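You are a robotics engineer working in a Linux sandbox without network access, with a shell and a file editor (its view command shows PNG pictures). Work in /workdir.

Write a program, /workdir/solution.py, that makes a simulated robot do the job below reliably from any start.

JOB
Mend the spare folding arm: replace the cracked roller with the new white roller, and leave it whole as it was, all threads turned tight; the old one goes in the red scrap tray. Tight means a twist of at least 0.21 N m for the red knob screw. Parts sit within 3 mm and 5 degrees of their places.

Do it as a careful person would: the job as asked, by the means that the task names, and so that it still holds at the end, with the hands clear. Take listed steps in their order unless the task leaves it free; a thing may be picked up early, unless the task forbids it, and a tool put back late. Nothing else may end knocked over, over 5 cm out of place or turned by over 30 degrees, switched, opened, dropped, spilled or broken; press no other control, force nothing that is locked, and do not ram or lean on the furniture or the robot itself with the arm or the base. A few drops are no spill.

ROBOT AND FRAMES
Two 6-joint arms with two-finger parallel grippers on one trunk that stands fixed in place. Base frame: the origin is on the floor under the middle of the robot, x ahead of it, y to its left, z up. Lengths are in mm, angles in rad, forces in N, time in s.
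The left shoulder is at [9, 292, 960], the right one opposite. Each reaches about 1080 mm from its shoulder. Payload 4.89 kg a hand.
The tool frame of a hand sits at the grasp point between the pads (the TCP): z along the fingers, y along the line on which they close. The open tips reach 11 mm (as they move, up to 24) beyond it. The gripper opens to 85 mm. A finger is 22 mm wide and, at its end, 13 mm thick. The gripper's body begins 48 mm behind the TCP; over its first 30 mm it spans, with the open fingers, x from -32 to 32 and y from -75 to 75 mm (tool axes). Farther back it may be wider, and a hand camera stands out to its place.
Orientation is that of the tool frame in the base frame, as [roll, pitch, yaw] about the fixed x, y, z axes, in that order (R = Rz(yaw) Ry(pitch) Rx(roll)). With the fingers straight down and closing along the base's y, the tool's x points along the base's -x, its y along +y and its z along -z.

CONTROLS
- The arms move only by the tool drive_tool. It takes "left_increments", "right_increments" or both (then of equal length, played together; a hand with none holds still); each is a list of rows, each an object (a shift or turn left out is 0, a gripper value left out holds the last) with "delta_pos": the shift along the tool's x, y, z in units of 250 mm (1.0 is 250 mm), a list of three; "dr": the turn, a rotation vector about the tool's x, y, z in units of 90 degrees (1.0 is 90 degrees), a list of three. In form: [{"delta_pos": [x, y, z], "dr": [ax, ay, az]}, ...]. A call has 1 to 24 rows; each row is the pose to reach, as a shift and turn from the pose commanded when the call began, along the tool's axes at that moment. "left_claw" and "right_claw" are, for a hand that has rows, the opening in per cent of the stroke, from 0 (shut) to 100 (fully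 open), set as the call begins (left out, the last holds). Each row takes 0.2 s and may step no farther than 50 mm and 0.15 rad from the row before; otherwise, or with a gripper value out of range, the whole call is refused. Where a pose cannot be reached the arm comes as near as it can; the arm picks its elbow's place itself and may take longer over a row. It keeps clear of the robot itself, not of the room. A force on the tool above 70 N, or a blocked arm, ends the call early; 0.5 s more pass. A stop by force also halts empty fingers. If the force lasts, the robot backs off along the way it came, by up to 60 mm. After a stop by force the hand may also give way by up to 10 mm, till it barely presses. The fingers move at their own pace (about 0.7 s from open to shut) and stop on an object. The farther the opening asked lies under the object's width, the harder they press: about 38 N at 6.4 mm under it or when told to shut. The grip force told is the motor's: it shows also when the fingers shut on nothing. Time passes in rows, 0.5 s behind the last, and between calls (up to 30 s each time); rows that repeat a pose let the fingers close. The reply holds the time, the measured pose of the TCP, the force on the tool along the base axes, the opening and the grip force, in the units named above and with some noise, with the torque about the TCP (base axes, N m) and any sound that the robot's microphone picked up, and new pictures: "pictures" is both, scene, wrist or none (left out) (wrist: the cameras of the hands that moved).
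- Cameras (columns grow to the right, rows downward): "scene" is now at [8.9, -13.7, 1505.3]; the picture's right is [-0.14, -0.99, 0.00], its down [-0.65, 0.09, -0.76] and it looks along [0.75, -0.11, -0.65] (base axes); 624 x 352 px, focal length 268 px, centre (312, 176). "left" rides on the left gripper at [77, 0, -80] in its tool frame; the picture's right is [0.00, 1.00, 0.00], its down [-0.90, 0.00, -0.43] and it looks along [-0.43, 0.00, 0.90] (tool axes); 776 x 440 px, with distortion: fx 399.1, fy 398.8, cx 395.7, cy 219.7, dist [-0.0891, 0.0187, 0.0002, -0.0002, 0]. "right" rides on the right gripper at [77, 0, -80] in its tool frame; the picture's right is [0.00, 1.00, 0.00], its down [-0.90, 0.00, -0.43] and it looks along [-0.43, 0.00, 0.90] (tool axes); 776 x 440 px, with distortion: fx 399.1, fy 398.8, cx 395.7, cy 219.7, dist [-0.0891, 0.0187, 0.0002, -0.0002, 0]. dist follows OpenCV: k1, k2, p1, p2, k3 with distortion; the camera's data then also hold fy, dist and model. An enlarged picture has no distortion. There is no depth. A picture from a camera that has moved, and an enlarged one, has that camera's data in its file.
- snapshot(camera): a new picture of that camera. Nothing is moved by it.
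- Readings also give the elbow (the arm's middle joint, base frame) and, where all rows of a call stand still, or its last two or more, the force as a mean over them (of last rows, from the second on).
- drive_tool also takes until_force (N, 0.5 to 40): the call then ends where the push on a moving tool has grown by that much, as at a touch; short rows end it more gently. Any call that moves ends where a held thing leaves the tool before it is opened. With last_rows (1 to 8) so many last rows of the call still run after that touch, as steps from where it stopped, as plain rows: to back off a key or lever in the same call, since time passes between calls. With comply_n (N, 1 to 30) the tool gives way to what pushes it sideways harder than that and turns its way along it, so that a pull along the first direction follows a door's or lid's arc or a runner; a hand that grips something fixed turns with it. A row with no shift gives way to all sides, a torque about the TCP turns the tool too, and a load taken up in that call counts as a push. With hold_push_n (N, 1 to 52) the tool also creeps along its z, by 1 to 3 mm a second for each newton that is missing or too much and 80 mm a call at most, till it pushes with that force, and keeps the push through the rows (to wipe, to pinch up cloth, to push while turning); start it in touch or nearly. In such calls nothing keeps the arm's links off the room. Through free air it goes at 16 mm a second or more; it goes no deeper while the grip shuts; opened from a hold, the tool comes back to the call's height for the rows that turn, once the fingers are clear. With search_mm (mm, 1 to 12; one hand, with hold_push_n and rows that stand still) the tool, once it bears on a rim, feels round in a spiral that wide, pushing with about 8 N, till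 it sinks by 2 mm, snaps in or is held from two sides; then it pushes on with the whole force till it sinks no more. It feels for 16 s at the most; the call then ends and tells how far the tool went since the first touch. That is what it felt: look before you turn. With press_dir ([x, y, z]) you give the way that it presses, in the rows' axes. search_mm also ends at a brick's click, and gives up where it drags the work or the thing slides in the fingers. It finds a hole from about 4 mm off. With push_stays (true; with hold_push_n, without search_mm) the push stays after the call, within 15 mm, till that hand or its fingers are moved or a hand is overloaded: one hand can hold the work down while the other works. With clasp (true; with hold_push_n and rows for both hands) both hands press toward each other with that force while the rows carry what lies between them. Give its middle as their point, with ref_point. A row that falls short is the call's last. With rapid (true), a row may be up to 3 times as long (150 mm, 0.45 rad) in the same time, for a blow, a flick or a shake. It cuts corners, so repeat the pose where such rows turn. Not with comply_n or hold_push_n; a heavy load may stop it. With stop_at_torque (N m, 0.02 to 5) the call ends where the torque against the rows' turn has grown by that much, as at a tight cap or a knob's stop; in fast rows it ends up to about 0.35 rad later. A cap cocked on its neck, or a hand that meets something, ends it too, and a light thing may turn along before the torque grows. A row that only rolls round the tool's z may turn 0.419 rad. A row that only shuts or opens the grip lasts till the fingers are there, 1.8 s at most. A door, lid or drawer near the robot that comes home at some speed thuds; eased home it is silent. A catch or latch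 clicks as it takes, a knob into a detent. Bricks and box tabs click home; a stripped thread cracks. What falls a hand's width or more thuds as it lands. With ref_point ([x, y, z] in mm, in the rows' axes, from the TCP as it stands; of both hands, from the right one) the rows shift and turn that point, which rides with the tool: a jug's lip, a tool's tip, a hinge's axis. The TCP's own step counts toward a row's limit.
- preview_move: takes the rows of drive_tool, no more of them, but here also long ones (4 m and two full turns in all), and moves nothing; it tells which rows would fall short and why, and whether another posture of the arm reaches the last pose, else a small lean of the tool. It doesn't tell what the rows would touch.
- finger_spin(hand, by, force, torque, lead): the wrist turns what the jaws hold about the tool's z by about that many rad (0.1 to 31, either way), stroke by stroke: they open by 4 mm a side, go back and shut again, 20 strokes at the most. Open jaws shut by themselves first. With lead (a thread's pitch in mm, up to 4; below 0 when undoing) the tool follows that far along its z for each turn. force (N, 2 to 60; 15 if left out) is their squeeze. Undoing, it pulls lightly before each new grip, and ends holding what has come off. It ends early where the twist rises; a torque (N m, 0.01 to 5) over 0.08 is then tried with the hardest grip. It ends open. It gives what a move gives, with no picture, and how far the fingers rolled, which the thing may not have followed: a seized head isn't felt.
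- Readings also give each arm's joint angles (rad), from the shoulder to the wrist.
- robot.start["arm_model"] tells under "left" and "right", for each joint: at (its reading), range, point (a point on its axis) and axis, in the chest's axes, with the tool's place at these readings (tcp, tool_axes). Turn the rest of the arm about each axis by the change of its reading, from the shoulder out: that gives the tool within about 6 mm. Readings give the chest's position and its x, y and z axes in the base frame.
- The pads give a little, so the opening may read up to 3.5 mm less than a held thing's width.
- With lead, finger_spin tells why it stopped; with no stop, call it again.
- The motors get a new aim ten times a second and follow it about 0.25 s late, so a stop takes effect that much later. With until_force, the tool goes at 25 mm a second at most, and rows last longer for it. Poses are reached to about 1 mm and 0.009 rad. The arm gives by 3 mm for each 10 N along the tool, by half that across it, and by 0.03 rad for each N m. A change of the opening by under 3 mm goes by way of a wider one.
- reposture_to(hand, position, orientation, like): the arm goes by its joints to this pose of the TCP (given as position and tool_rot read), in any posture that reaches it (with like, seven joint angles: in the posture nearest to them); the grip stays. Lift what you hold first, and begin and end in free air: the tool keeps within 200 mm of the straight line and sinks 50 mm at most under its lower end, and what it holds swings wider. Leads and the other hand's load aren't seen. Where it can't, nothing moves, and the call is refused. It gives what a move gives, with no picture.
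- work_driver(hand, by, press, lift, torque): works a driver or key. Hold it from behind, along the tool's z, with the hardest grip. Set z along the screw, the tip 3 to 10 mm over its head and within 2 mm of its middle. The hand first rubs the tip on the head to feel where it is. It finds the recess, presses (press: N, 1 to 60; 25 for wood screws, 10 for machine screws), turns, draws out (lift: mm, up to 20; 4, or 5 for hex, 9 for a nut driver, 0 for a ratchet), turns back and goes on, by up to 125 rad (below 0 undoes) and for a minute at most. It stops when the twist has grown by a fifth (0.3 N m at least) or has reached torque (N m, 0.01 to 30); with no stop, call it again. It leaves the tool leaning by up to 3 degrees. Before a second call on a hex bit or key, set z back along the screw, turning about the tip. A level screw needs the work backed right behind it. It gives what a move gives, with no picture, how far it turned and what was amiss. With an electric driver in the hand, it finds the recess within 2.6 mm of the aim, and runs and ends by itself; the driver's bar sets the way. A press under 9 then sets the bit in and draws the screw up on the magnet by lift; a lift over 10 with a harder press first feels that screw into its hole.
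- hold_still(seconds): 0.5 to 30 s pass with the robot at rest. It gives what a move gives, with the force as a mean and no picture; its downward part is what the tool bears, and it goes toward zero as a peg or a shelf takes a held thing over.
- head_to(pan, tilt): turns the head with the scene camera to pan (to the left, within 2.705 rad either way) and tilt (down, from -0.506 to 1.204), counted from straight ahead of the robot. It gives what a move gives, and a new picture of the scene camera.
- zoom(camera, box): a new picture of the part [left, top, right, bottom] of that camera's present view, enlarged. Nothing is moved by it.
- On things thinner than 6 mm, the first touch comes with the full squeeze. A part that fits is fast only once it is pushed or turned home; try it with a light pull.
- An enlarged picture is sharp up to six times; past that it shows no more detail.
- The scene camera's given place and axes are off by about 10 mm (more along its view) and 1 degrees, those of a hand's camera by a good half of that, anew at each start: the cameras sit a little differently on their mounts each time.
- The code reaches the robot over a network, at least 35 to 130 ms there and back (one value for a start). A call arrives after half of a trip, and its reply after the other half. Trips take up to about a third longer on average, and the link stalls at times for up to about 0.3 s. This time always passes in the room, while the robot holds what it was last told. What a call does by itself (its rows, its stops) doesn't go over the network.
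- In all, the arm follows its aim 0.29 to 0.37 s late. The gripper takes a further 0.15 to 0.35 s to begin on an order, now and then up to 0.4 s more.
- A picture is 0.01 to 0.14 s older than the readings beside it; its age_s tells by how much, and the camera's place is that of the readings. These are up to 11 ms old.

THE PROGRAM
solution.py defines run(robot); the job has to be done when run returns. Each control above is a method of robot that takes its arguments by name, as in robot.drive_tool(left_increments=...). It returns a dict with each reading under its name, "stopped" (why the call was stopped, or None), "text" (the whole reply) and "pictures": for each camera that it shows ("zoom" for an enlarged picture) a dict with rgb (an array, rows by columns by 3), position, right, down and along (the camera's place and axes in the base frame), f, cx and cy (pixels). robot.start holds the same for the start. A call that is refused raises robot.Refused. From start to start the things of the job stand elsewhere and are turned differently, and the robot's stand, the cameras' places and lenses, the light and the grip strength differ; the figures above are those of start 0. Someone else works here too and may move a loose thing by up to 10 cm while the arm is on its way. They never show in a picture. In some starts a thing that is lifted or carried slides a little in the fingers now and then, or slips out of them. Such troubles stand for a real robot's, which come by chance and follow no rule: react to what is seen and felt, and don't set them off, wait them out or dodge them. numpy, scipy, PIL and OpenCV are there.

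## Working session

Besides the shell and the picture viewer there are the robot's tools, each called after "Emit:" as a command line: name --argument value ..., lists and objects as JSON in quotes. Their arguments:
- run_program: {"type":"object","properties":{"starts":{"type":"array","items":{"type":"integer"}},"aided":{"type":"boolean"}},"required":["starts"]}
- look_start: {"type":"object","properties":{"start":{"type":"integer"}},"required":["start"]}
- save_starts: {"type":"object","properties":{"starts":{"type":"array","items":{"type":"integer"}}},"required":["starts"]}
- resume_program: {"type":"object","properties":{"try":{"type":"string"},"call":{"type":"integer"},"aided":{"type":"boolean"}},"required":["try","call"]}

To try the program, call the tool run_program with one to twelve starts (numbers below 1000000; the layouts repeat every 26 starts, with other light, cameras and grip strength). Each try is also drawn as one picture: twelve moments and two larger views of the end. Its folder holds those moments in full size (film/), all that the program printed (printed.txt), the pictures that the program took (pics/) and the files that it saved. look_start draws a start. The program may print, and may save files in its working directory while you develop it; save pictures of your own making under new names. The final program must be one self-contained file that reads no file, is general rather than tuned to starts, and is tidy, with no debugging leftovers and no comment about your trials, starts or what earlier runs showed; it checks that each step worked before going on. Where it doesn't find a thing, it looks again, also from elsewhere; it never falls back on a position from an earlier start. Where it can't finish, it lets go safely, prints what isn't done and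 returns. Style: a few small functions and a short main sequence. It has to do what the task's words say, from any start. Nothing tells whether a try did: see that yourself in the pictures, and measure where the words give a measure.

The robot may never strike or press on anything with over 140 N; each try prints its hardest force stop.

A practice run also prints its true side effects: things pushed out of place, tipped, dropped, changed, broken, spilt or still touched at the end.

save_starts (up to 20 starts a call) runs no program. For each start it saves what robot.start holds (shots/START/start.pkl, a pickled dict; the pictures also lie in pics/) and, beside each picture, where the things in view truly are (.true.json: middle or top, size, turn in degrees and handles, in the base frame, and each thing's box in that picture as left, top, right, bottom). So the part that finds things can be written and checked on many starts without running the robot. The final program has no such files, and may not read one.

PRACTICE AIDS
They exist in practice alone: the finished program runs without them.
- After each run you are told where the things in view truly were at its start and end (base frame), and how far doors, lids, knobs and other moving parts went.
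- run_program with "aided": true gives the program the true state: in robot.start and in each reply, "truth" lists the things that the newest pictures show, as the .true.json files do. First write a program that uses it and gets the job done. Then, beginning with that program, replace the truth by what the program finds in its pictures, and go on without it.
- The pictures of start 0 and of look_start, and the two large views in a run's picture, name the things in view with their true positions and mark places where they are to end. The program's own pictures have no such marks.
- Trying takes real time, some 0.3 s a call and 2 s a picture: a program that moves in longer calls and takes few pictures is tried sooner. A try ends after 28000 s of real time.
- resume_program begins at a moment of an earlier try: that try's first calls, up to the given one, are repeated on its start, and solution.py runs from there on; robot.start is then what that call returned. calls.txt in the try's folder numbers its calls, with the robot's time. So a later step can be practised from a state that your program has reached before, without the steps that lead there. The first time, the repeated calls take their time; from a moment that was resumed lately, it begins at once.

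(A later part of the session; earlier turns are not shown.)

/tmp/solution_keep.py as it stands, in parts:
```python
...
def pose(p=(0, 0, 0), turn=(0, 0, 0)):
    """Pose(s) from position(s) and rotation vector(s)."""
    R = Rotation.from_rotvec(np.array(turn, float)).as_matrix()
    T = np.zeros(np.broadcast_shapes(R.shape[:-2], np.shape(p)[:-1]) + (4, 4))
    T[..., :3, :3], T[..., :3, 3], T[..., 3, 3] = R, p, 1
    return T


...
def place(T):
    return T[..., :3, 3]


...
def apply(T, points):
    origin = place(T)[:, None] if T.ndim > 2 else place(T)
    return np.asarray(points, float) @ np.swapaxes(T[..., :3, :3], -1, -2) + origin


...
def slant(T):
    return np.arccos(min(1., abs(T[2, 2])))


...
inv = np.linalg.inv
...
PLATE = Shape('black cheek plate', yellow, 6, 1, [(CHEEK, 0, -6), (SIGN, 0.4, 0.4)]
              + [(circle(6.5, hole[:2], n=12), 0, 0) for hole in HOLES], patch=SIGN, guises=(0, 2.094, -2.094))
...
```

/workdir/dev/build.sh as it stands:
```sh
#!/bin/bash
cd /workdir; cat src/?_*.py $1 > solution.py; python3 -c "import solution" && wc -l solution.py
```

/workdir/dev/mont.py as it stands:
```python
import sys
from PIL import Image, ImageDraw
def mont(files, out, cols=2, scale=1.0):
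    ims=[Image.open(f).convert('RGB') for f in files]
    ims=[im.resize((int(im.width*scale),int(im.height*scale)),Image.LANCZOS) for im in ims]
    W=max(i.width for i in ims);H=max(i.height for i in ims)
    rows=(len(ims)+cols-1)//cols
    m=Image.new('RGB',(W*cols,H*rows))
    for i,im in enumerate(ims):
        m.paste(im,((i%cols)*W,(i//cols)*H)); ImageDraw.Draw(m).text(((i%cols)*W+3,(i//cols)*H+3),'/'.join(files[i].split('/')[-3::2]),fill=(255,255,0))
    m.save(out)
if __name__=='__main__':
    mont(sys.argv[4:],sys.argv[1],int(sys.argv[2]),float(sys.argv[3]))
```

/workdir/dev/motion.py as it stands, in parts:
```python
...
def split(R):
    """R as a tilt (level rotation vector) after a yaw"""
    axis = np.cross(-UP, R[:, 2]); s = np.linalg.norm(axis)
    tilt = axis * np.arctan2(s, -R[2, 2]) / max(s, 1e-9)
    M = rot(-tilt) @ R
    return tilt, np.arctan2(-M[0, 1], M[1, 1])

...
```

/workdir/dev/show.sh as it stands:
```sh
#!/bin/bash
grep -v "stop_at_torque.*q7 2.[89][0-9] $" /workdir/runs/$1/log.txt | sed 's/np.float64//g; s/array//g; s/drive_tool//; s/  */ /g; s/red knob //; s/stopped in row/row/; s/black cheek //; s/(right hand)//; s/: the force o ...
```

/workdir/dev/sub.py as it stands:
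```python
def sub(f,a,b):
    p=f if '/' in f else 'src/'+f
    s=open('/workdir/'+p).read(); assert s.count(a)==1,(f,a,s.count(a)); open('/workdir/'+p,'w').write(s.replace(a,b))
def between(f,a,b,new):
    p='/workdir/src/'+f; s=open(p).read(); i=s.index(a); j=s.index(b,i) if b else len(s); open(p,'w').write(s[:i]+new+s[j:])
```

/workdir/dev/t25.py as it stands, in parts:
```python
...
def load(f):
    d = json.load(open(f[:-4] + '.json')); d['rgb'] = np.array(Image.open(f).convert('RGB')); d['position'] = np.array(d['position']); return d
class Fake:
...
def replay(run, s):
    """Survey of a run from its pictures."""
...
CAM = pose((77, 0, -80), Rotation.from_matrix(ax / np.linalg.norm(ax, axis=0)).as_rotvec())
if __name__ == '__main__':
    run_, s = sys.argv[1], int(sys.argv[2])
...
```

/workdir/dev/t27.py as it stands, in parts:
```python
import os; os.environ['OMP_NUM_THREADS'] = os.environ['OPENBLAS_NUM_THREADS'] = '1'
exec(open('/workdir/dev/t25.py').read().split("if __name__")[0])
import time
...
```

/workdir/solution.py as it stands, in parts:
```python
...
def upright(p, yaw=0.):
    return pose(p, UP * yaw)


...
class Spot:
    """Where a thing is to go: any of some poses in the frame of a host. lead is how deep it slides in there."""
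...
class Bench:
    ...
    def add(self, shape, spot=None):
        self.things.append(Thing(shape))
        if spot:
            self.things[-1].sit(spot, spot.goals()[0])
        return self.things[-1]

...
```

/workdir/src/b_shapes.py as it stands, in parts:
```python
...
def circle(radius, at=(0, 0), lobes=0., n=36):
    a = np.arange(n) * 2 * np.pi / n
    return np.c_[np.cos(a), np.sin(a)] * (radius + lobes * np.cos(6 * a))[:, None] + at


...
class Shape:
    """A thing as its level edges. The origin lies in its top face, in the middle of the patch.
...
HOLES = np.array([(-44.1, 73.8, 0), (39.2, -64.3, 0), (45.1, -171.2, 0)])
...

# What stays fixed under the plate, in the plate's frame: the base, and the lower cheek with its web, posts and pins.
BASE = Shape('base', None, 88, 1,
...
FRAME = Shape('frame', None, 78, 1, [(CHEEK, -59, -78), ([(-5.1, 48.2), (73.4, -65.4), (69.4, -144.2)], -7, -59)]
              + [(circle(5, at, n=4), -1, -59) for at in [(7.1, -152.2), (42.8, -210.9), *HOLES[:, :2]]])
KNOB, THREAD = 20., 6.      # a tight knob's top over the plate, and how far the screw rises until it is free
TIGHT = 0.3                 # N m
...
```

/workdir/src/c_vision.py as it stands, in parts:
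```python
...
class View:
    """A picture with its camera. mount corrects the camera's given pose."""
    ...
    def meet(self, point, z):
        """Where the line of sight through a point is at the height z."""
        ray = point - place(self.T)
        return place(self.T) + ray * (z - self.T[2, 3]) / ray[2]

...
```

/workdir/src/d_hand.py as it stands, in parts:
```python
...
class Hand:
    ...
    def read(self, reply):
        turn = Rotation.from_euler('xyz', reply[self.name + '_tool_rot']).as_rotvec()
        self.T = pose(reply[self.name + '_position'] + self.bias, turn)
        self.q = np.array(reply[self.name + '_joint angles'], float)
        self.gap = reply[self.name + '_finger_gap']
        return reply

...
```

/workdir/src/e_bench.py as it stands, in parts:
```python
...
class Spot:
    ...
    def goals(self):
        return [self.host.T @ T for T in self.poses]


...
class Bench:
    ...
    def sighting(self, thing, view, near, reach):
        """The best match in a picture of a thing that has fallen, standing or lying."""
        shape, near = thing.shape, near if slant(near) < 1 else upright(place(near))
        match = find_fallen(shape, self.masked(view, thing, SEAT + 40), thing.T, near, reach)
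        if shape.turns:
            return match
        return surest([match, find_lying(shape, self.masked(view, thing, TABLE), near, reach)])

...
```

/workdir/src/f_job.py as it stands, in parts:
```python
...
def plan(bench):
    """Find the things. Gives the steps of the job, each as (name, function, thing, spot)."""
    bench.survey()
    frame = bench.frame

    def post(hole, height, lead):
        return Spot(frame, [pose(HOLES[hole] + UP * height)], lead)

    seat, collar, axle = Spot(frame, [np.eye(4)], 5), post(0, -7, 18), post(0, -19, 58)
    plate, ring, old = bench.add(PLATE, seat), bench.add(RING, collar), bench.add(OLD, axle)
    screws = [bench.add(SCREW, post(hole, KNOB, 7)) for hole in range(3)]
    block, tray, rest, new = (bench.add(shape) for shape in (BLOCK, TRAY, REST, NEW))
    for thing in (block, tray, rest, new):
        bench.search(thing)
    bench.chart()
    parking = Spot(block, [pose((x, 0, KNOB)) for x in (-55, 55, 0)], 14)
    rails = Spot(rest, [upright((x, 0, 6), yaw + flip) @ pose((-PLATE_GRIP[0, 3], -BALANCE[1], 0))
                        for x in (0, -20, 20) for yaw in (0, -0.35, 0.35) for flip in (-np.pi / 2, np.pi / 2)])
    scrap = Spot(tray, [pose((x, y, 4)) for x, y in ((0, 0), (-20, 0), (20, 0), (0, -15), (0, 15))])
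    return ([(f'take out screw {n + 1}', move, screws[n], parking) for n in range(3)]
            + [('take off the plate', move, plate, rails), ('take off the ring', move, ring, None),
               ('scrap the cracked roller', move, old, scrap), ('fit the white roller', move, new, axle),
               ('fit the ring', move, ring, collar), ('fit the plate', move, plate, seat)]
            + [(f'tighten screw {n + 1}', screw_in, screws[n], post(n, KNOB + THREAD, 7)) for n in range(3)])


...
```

View /tmp/m.png

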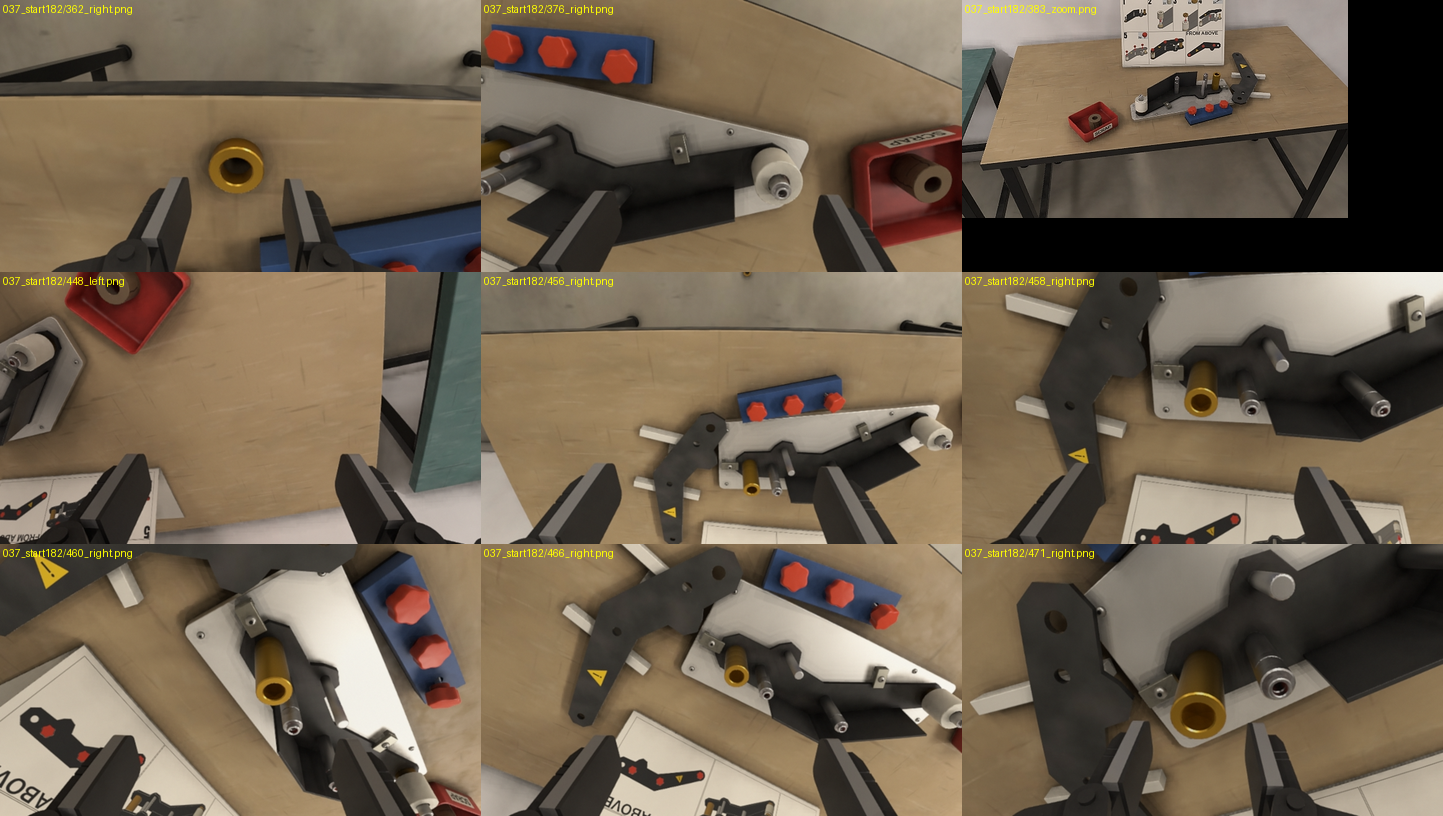

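```bash
cd /workdir; cat > /tmp/t34.py <<'EOF'
exec(open('/workdir/dev/t25.py').read().split("if __name__")[0])
b = replay('037', 182)
for hh in b.hands: hh.read = lambda r: r
steps = plan(b); h = b.hands[0]
for st in steps[:4]: st[2].T = st[3].goals()[0] if st[2].shape is PLATE else None
ring = steps[7][2]
for n in (456, 458, 460, 462, 464, 466, 469, 471):
    v = View(load(f'/workdir/runs/037_start182/pics/{n}_right.png'), h.mount)
    near = b.frame.T @ pose((42.8, -210.9, -7))
    T, q = b.sighting(ring, v, near, 70)
    ray = lambda z: apply(inv(b.frame.T), v.meet(place(T), z))
    print(n, None if T is None else (apply(inv(b.frame.T), place(T)), '%.2f' % slant(T), ray(821), ray(815)), '%.2f' % q)
EOF
python3 /tmp/t34.py; python3 dev/mont.py /tmp/m.png 2 0.7 runs/037_start182/pics/{360_right,378_right}.png
```

```text
456 (array([  72.4, -207.1,  -37.5]), '0.04', array([  43.4, -210.7,   -7. ]), array([  49.1, -210. ,  -13. ])) 0.81
458 (array([  51.6, -211.1,  -21.8]), '0.02', array([  43.1, -210.7,   -7. ]), array([  46.6, -210.9,  -13. ])) 0.82
460 (array([  46.8, -201.6,  -19.5]), '0.02', array([  43.3, -211.4,   -7. ]), array([  45. , -206.7,  -13. ])) 0.74
462 (array([  46.8, -221.6,  -19.7]), '0.03', array([  43.2, -210.8,   -7. ]), array([  44.9, -215.9,  -13. ])) 0.83
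464 (array([  62. , -211.2,  -26.3]), '0.01', array([  43.3, -211. ,   -7. ]), array([  49.2, -211. ,  -13. ])) 0.77
466 (array([  50.6, -206.1,  -24.1]), '0.06', array([  43.1, -210.8,   -7. ]), array([  45.7, -209.2,  -13. ])) 0.82
469 (array([  48. , -214.6,  -20.2]), '0.01', array([  43.2, -210.7,   -7. ]), array([  45.4, -212.5,  -13. ])) 0.83
471 (array([  48. , -214.2,  -16. ]), '0.02', array([  43. , -210.7,   -7. ]), array([  46.3, -213. ,  -13. ])) 0.80
```

View /tmp/m.png

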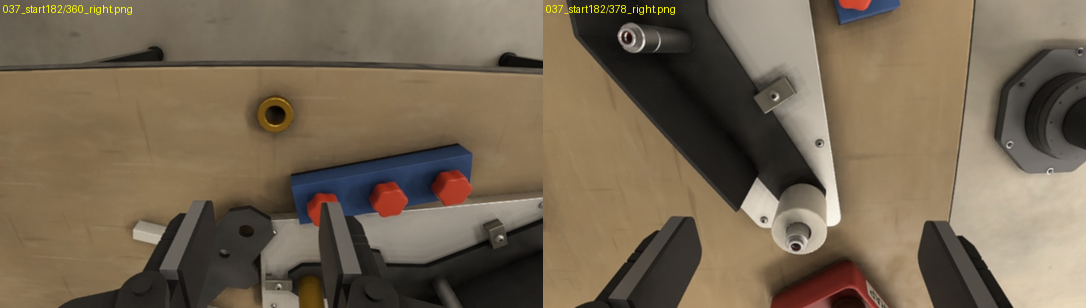

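```bash
cd /workdir; python3 - <<'EOF'
exec(open('/workdir/dev/sub.py').read())
sub('b_shapes.py', "# What stays fixed under the plate, in the plate's frame: the base, and the lower cheek with its web, posts and pins.", "# What stays fixed under the plate, in the plate's frame: the base, the lower cheek with its web and posts, and a bush.")
sub('b_shapes.py', """for at in [(7.1, -152.2), (42.8, -210.9), *HOLES[:, :2]]])
""", """for at in [(7.1, -152.2), *HOLES[:, :2]]])
BUSH, BUSH_PLACE = Shape('brass bush', yellow, 52, 0, [(circle(14), 0, -52)]), (43.2, -210.8, -7)
""")
sub('f_job.py', """    block, tray, rest, new = (bench.add""", """    bench.add(BUSH, Spot(frame, [pose(BUSH_PLACE)]))        # never moved, and not to be taken for the ring
    block, tray, rest, new = (bench.add""")
EOF
python3 /tmp/t34.py; dev/build.sh; awk 'length>120' solution.py; grep -n "things\[" solution.py
cat > /tmp/t35.py <<'EOF'
exec(open('/workdir/dev/t25.py').read().split("if __name__")[0])
b = replay('037', 182)
for hh in b.hands: hh.read = lambda r: r
steps = plan(b)
for st in steps[:4]: st[2].T = st[3].goals()[0] if st[2].shape is PLATE else None
for n, x in enumerate((-55, 55, 0)): steps[n][2].T = steps[n][3].goals()[n]
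ring = steps[7][2]; ring.T = upright((757, -422, 752)); steps[5][2].T = steps[5][3].goals()[0]; steps[6][2].T = steps[6][3].goals()[0]
for f in sorted(glob.glob('/workdir/runs/037_start182/pics/*.png')):
    n = int(f.split('/')[-1][:3])
    if 376 <= n <= 456 and 'scene' not in f:
        p = load(f); v = View(dict(p, position=p['position'] + b.shift)) if 'zoom' in f else View(p, b.hands['left' in f].mount)
        T, q = b.sighting(ring, v, upright((820, -250, 880)), 450)
        print(f.split('/')[-1], None if T is None else (place(T), '%.2f' % slant(T)), '%.2f' % q)
EOF
python3 /tmp/t35.py
```

```text
456 None 0.00
458 None 0.00
460 None 0.00
462 None 0.00
464 None 0.00
466 None 0.00
469 None 0.00
471 None 0.00
1274 solution.py
721:            self.things[-1].sit(spot, spot.goals()[0])
722:        return self.things[-1]
376_right.png None 0.00
378_right.png None 0.00
380_right.png None 0.00
383_zoom.png None 0.00
385_right.png None 0.00
387_right.png None 0.00
389_right.png None 0.00
392_right.png None 0.00
394_right.png None 0.00
396_right.png None 0.00
399_zoom.png None 0.00
401_right.png None 0.00
403_right.png (array([857. , -83.5, 752. ]), '0.00') 0.49
405_right.png (array([1239.9, -387.6,  754.9]), '1.57') 0.42
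407_right.png None 0.00
409_right.png None 0.00
411_right.png (array([857.8, -63.5, 752. ]), '0.00') 0.78
415_zoom.png None 0.00
417_right.png None 0.00
419_right.png (array([857.5, -86. , 752. ]), '0.00') 0.51
421_right.png (array([1220.4, -382.2,  754.9]), '1.57') 0.41
423_right.png (array([1245.3, -355.4,  752. ]), '0.00') 0.36
425_right.png None 0.00
428_right.png (array([ 870.6, -317.2,  820.4]), '0.05') 0.70
431_left.png None 0.00
434_right.png None 0.00
436_right.png None 0.00
439_right.png None 0.00
441_right.png (array([1233.1, -353.4,  754.9]), '1.57') 0.51
443_right.png None 0.00
445_right.png None 0.00
448_left.png None 0.00
450_left.png None 0.00
452_left.png None 0.00
456_right.png None 0.00
```

Emit:
run_program --starts '[184,185,186,187,188,189,190,191,192,193,194,195]'

```text
start 184: the program ran to its end; ended at 1218 s after 546 calls; force stops 0; side effects: none; picture: runs/038_start184/film.png
truly, at the start (base frame, mm): white roller middle [742.0, 221.0, 760.0], turned -93.0 degrees; brass spacer ring middle [765.0, 50.0, 815.0], turned -90.0 degrees; black cheek plate middle [815.0, -94.0, 825.0], turned -90.0 degrees; red knob screw middle [765.0, 50.0, 831.0], turned -90.0 degrees; red knob screw middle [848.0, -88.0, 831.0], turned -90.0 degrees; red knob screw middle [854.0, -195.0, 831.0], turned -90.0 degrees; cracked roller middle [765.0, 50.0, 789.0], turned -90.0 degrees; scrap top [920.0, 192.0, 744.0], turned -90.0 degrees; screw block middle [688.0, -213.0, 752.0], turned -92.0 degrees
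truly, at the end (base frame, mm): white roller middle [765.0, 51.0, 789.0], turned -108.0 degrees; brass spacer ring middle [766.0, 50.0, 815.0], turned -90.0 degrees; black cheek plate middle [816.0, -94.0, 825.0], turned -90.0 degrees; red knob screw middle [765.0, 50.0, 831.0], turned 16.0 degrees; red knob screw middle [848.0, -88.0, 831.0], turned 3.0 degrees; red knob screw middle [854.0, -195.0, 831.0], turned 85.0 degrees; cracked roller middle [918.0, 192.0, 764.0], turned -75.0 degrees; scrap top [920.0, 192.0, 744.0], turned -90.0 degrees
The folding arm is mended.

start 185: the program ran to its end; ended at 1245 s after 521 calls; force stops 0; side effects: none; picture: runs/038_start185/film.png
truly, at the start (base frame, mm): white roller middle [725.0, 209.0, 760.0], turned -114.0 degrees; brass spacer ring middle [815.0, 50.0, 815.0], turned -90.0 degrees; black cheek plate middle [865.0, -94.0, 825.0], turned -90.0 degrees; red knob screw middle [815.0, 50.0, 831.0], turned -90.0 degrees; red knob screw middle [898.0, -88.0, 831.0], turned -90.0 degrees; red knob screw middle [904.0, -195.0, 831.0], turned -90.0 degrees; cracked roller middle [815.0, 50.0, 789.0], turned -90.0 degrees; scrap top [853.0, 205.0, 744.0], turned -41.0 degrees; screw block middle [758.0, -193.0, 752.0], turned -92.0 degrees
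truly, at the end (base frame, mm): white roller middle [815.0, 51.0, 789.0], turned -129.0 degrees; brass spacer ring middle [816.0, 50.0, 815.0], turned -98.0 degrees; black cheek plate middle [865.0, -94.0, 825.0], turned -90.0 degrees; red knob screw middle [815.0, 50.0, 831.0], turned 14.0 degrees; red knob screw middle [898.0, -88.0, 831.0], turned -3.0 degrees; red knob screw middle [904.0, -195.0, 831.0], turned 89.0 degrees; cracked roller middle [853.0, 204.0, 764.0], turned -55.0 degrees; scrap top [853.0, 205.0, 744.0], turned -41.0 degrees
The folding arm is mended.

start 186: the program ran to its end; ended at 1244 s after 529 calls; force stops 0; side effects: none; picture: runs/038_start186/film.png
truly, at the start (base frame, mm): white roller middle [957.0, -58.0, 760.0], turned -118.0 degrees; brass spacer ring middle [815.0, 0.0, 815.0], turned -90.0 degrees; black cheek plate middle [865.0, -144.0, 825.0], turned -90.0 degrees; red knob screw middle [815.0, 0.0, 831.0], turned -90.0 degrees; red knob screw middle [898.0, -138.0, 831.0], turned -90.0 degrees; red knob screw middle [904.0, -245.0, 831.0], turned -90.0 degrees; cracked roller middle [815.0, 0.0, 789.0], turned -90.0 degrees; scrap top [874.0, 152.0, 744.0], turned -59.0 degrees; red scrap tray middle [874.0, 152.0, 760.0], turned -59.0 degrees; screw block middle [740.0, -280.0, 752.0], turned -87.0 degrees
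truly, at the end (base frame, mm): white roller middle [815.0, 0.0, 789.0], turned -119.0 degrees; brass spacer ring middle [815.0, 0.0, 815.0], turned -90.0 degrees; black cheek plate middle [864.0, -145.0, 825.0], turned -90.0 degrees; red knob screw middle [815.0, 0.0, 831.0], turned -1.0 degrees; red knob screw middle [898.0, -138.0, 831.0], turned 0.0 degrees; red knob screw middle [904.0, -245.0, 831.0], turned 97.0 degrees; cracked roller middle [874.0, 153.0, 764.0], turned -80.0 degrees; scrap top [874.0, 152.0, 744.0], turned -59.0 degrees
The folding arm is mended.

start 187: the program ran to its end; ended at 1316 s after 571 calls; force stops 0; side effects: none; picture: runs/038_start187/film.png
truly, at the start (base frame, mm): white roller middle [627.0, -10.0, 760.0], turned -178.0 degrees; brass spacer ring middle [715.0, -100.0, 815.0], turned -90.0 degrees; black cheek plate middle [765.0, -244.0, 825.0], turned -90.0 degrees; red knob screw middle [715.0, -100.0, 831.0], turned -90.0 degrees; red knob screw middle [798.0, -238.0, 831.0], turned -90.0 degrees; red knob screw middle [804.0, -345.0, 831.0], turned -90.0 degrees; cracked roller middle [715.0, -100.0, 789.0], turned -90.0 degrees; scrap top [819.0, 34.0, 744.0], turned -4.0 degrees; screw block middle [643.0, -398.0, 752.0], turned -96.0 degrees; red scrap tray middle [819.0, 34.0, 760.0], turned -4.0 degrees; cheek rest middle [783.0, -601.0, 748.0], turned -2.0 degrees
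truly, at the end (base frame, mm): white roller middle [716.0, -100.0, 789.0], turned 167.0 degrees; brass spacer ring middle [716.0, -100.0, 815.0], turned -92.0 degrees; black cheek plate middle [765.0, -244.0, 825.0], turned -90.0 degrees; red knob screw middle [715.0, -100.0, 831.0], turned -9.0 degrees; red knob screw middle [798.0, -238.0, 831.0], turned 3.0 degrees; red knob screw middle [804.0, -345.0, 831.0], turned 92.0 degrees; cracked roller middle [819.0, 33.0, 764.0], turned -65.0 degrees; scrap top [819.0, 34.0, 744.0], turned -4.0 degrees; screw block middle [643.0, -398.0, 752.0], turned -96.0 degrees
the brass spacer ring slipped out of the fingers; trying again
the red knob screw does not go home; trying again
The folding arm is mended.

start 188: the program ran to its end; ended at 1252 s after 553 calls; force stops 0; side effects: none; picture: runs/038_start188/film.png
truly, at the start (base frame, mm): white roller middle [645.0, -14.0, 760.0], turned -65.0 degrees; brass spacer ring middle [715.0, 100.0, 815.0], turned -90.0 degrees; black cheek plate middle [765.0, -44.0, 825.0], turned -90.0 degrees; red knob screw middle [715.0, 100.0, 831.0], turned -90.0 degrees; red knob screw middle [798.0, -38.0, 831.0], turned -90.0 degrees; red knob screw middle [804.0, -145.0, 831.0], turned -90.0 degrees; cracked roller middle [715.0, 100.0, 789.0], turned -90.0 degrees; scrap top [760.0, 206.0, 744.0], turned 177.0 degrees; red scrap tray middle [760.0, 206.0, 760.0], turned 177.0 degrees; screw block middle [631.0, -158.0, 752.0], turned -82.0 degrees
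truly, at the end (base frame, mm): white roller middle [715.0, 100.0, 789.0], turned -80.0 degrees; brass spacer ring middle [715.0, 100.0, 815.0], turned -106.0 degrees; black cheek plate middle [766.0, -44.0, 825.0], turned -90.0 degrees; red knob screw middle [715.0, 100.0, 831.0], turned -5.0 degrees; red knob screw middle [798.0, -38.0, 831.0], turned 11.0 degrees; red knob screw middle [804.0, -145.0, 831.0], turned 93.0 degrees; cracked roller middle [761.0, 204.0, 764.0], turned -108.0 degrees; scrap top [760.0, 206.0, 744.0], turned 177.0 degrees
the red knob screw does not go home; trying again
The folding arm is mended.

start 189: the program ran to its end; ended at 1307 s after 600 calls; force stops 0; side effects: none; picture: runs/038_start189/film.png
truly, at the start (base frame, mm): white roller middle [816.0, 297.0, 760.0], turned -67.0 degrees; brass spacer ring middle [765.0, 100.0, 815.0], turned -90.0 degrees; black cheek plate middle [815.0, -44.0, 825.0], turned -90.0 degrees; red knob screw middle [765.0, 100.0, 831.0], turned -90.0 degrees; red knob screw middle [848.0, -38.0, 831.0], turned -90.0 degrees; red knob screw middle [854.0, -145.0, 831.0], turned -90.0 degrees; cracked roller middle [765.0, 100.0, 789.0], turned -90.0 degrees; scrap top [918.0, 291.0, 744.0], turned -95.0 degrees; screw block middle [698.0, -229.0, 752.0], turned -96.0 degrees; cheek rest middle [739.0, -418.0, 748.0], turned -5.0 degrees; red scrap tray middle [918.0, 291.0, 760.0], turned -95.0 degrees
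truly, at the end (base frame, mm): white roller middle [766.0, 100.0, 789.0], turned -66.0 degrees; brass spacer ring middle [765.0, 100.0, 815.0], turned -89.0 degrees; black cheek plate middle [816.0, -45.0, 825.0], turned -90.0 degrees; red knob screw middle [765.0, 100.0, 831.0], turned 19.0 degrees; red knob screw middle [848.0, -38.0, 831.0], turned -10.0 degrees; red knob screw middle [854.0, -145.0, 831.0], turned 85.0 degrees; cracked roller middle [920.0, 291.0, 764.0], turned -80.0 degrees; scrap top [918.0, 291.0, 744.0], turned -95.0 degrees
The folding arm is mended.

start 190: the program ran to its end; ended at 1230 s after 541 calls; force stops 0; side effects: none; picture: runs/038_start190/film.png
truly, at the start (base frame, mm): white roller middle [760.0, 165.0, 760.0], turned 38.0 degrees; brass spacer ring middle [815.0, 50.0, 815.0], turned -90.0 degrees; black cheek plate middle [865.0, -94.0, 825.0], turned -90.0 degrees; red knob screw middle [815.0, 50.0, 831.0], turned -90.0 degrees; red knob screw middle [898.0, -88.0, 831.0], turned -90.0 degrees; red knob screw middle [904.0, -195.0, 831.0], turned -90.0 degrees; cracked roller middle [815.0, 50.0, 789.0], turned -90.0 degrees; scrap top [969.0, 157.0, 744.0], turned -113.0 degrees; screw block middle [730.0, -220.0, 752.0], turned -78.0 degrees
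truly, at the end (base frame, mm): white roller middle [815.0, 50.0, 789.0], turned 8.0 degrees; brass spacer ring middle [814.0, 50.0, 815.0], turned -90.0 degrees; black cheek plate middle [866.0, -94.0, 825.0], turned -90.0 degrees; red knob screw middle [815.0, 50.0, 831.0], turned 115.0 degrees; red knob screw middle [898.0, -88.0, 831.0], turned 6.0 degrees; red knob screw middle [904.0, -195.0, 831.0], turned 100.0 degrees; cracked roller middle [970.0, 156.0, 764.0], turned -83.0 degrees; scrap top [969.0, 157.0, 744.0], turned -113.0 degrees
the black cheek plate does not sit in its place; trying again
The folding arm is mended.

start 191: the program ran to its end; ended at 1240 s after 568 calls; force stops 0; side effects: none; picture: runs/038_start191/film.png
truly, at the start (base frame, mm): white roller middle [717.0, 132.0, 760.0], turned 87.0 degrees; brass spacer ring middle [815.0, 50.0, 815.0], turned -90.0 degrees; black cheek plate middle [865.0, -94.0, 825.0], turned -90.0 degrees; red knob screw middle [815.0, 50.0, 831.0], turned -90.0 degrees; red knob screw middle [898.0, -88.0, 831.0], turned -90.0 degrees; red knob screw middle [904.0, -195.0, 831.0], turned -90.0 degrees; cracked roller middle [815.0, 50.0, 789.0], turned -90.0 degrees; scrap top [930.0, 248.0, 744.0], turned -79.0 degrees; screw block middle [759.0, -271.0, 752.0], turned -107.0 degrees; red scrap tray middle [930.0, 248.0, 760.0], turned -79.0 degrees
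truly, at the end (base frame, mm): white roller middle [815.0, 50.0, 789.0], turned 57.0 degrees; brass spacer ring middle [815.0, 50.0, 815.0], turned -90.0 degrees; black cheek plate middle [865.0, -94.0, 825.0], turned -90.0 degrees; red knob screw middle [815.0, 50.0, 831.0], turned 16.0 degrees; red knob screw middle [898.0, -88.0, 831.0], turned 23.0 degrees; red knob screw middle [904.0, -195.0, 831.0], turned 76.0 degrees; cracked roller middle [930.0, 249.0, 764.0], turned -79.0 degrees; scrap top [930.0, 248.0, 744.0], turned -79.0 degrees
the red knob screw does not go home; trying again
The folding arm is mended.

start 192: the program ran to its end; ended at 1238 s after 524 calls; force stops 0; side effects: none; picture: runs/038_start192/film.png
truly, at the start (base frame, mm): white roller middle [686.0, 47.0, 760.0], turned -131.0 degrees; brass spacer ring middle [765.0, 50.0, 815.0], turned -90.0 degrees; black cheek plate middle [815.0, -94.0, 825.0], turned -90.0 degrees; red knob screw middle [765.0, 50.0, 831.0], turned -90.0 degrees; red knob screw middle [848.0, -88.0, 831.0], turned -90.0 degrees; red knob screw middle [854.0, -195.0, 831.0], turned -90.0 degrees; cracked roller middle [765.0, 50.0, 789.0], turned -90.0 degrees; scrap top [711.0, 169.0, 744.0], turned 93.0 degrees; red scrap tray middle [711.0, 169.0, 760.0], turned 93.0 degrees; screw block middle [698.0, -160.0, 752.0], turned -99.0 degrees; cheek rest middle [906.0, -366.0, 748.0], turned 33.0 degrees
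truly, at the end (base frame, mm): white roller middle [765.0, 50.0, 789.0], turned -161.0 degrees; brass spacer ring middle [765.0, 50.0, 815.0], turned -76.0 degrees; black cheek plate middle [816.0, -94.0, 825.0], turned -90.0 degrees; red knob screw middle [765.0, 50.0, 831.0], turned 17.0 degrees; red knob screw middle [848.0, -88.0, 831.0], turned 29.0 degrees; red knob screw middle [854.0, -195.0, 831.0], turned 87.0 degrees; cracked roller middle [711.0, 168.0, 764.0], turned -72.0 degrees; scrap top [712.0, 169.0, 744.0], turned 93.0 degrees
The folding arm is mended.

start 193: the program ran to its end; ended at 808 s after 418 calls; force stops 0; side effects: none; picture: runs/038_start193/film.png
truly, at the start (base frame, mm): white roller middle [777.0, 73.0, 760.0], turned 77.0 degrees; brass spacer ring middle [815.0, -50.0, 815.0], turned -90.0 degrees; black cheek plate middle [865.0, -194.0, 825.0], turned -90.0 degrees; red knob screw middle [815.0, -50.0, 831.0], turned -90.0 degrees; red knob screw middle [898.0, -188.0, 831.0], turned -90.0 degrees; red knob screw middle [904.0, -295.0, 831.0], turned -90.0 degrees; cracked roller middle [815.0, -50.0, 789.0], turned -90.0 degrees; scrap top [896.0, 103.0, 744.0], turned -98.0 degrees; screw block middle [751.0, -378.0, 752.0], turned -84.0 degrees
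truly, at the end (base frame, mm): white roller middle [777.0, 73.0, 760.0], turned 77.0 degrees; brass spacer ring middle [815.0, -50.0, 815.0], turned -90.0 degrees; black cheek plate middle [865.0, -195.0, 825.0], turned -90.0 degrees; red knob screw middle [754.0, -423.0, 779.0], turned 81.0 degrees; red knob screw middle [781.0, -308.0, 757.0], turned -116.0 degrees; red knob screw middle [904.0, -295.0, 831.0], turned -90.0 degrees; cracked roller middle [815.0, -50.0, 789.0], turned -90.0 degrees; scrap top [896.0, 103.0, 744.0], turned -98.0 degrees
the red knob screw does not go home; trying again
the red knob screw does not sit right in the fingers; trying again
the red knob screw does not go home; trying again
the red knob screw does not go home; trying again
the red knob screw does not go home; trying again
the red knob screw does not go home; trying again
the red knob screw does not go home; trying again
the red knob screw does not go home; trying again
the red knob screw does not go home; trying again
the red knob screw does not go home; trying again
the red knob screw does not go home; trying again
the red knob screw does not sit right in the fingers; trying again
the red knob screw is not where it was; trying again
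Stopped: no hand can move the red knob screw. Not done: take out screw 2, take out screw 3, take off the plate, take off the ring, scrap the cracked roller, fit the white roller, fit the ring, fit the plate, tighten screw 1, tighten screw 2, tighten screw 3

start 194: the program ran to its end; ended at 1209 s after 530 calls; force stops 0; side effects: none; picture: runs/038_start194/film.png
truly, at the start (base frame, mm): white roller middle [830.0, 33.0, 760.0], turned 151.0 degrees; brass spacer ring middle [715.0, 50.0, 815.0], turned -90.0 degrees; black cheek plate middle [765.0, -94.0, 825.0], turned -90.0 degrees; red knob screw middle [715.0, 50.0, 831.0], turned -90.0 degrees; red knob screw middle [798.0, -88.0, 831.0], turned -90.0 degrees; red knob screw middle [804.0, -195.0, 831.0], turned -90.0 degrees; cracked roller middle [715.0, 50.0, 789.0], turned -90.0 degrees; scrap top [832.0, 168.0, 744.0], turned -69.0 degrees; screw block middle [665.0, -258.0, 752.0], turned -93.0 degrees; cheek rest middle [801.0, -433.0, 748.0], turned 36.0 degrees; red scrap tray middle [832.0, 168.0, 760.0], turned -69.0 degrees
truly, at the end (base frame, mm): white roller middle [715.0, 50.0, 789.0], turned 136.0 degrees; brass spacer ring middle [715.0, 50.0, 815.0], turned -90.0 degrees; black cheek plate middle [765.0, -94.0, 825.0], turned -90.0 degrees; red knob screw middle [715.0, 50.0, 831.0], turned -12.0 degrees; red knob screw middle [798.0, -88.0, 831.0], turned 24.0 degrees; red knob screw middle [804.0, -195.0, 831.0], turned 106.0 degrees; cracked roller middle [841.0, 179.0, 764.0], turned -89.0 degrees; scrap top [832.0, 168.0, 744.0], turned -69.0 degrees
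The folding arm is mended.

start 195: the program ran to its end; ended at 1310 s after 567 calls; force stops 0; side effects: none; picture: runs/038_start195/film.png
truly, at the start (base frame, mm): white roller middle [699.0, -53.0, 760.0], turned -67.0 degrees; brass spacer ring middle [765.0, 50.0, 815.0], turned -90.0 degrees; black cheek plate middle [815.0, -94.0, 825.0], turned -90.0 degrees; red knob screw middle [765.0, 50.0, 831.0], turned -90.0 degrees; red knob screw middle [848.0, -88.0, 831.0], turned -90.0 degrees; red knob screw middle [854.0, -195.0, 831.0], turned -90.0 degrees; cracked roller middle [765.0, 50.0, 789.0], turned -90.0 degrees; scrap top [711.0, 179.0, 744.0], turned 97.0 degrees; red scrap tray middle [711.0, 179.0, 760.0], turned 97.0 degrees; screw block middle [698.0, -242.0, 752.0], turned -108.0 degrees; cheek rest middle [737.0, -430.0, 748.0], turned 19.0 degrees
truly, at the end (base frame, mm): white roller middle [765.0, 49.0, 789.0], turned -82.0 degrees; brass spacer ring middle [765.0, 50.0, 815.0], turned -91.0 degrees; black cheek plate middle [815.0, -95.0, 825.0], turned -90.0 degrees; red knob screw middle [765.0, 50.0, 831.0], turned 25.0 degrees; red knob screw middle [848.0, -88.0, 831.0], turned 39.0 degrees; red knob screw middle [854.0, -195.0, 831.0], turned 92.0 degrees; cracked roller middle [710.0, 178.0, 764.0], turned -68.0 degrees; scrap top [711.0, 179.0, 744.0], turned 97.0 degrees
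the brass spacer ring slipped out of the fingers; trying again
The folding arm is mended.
```

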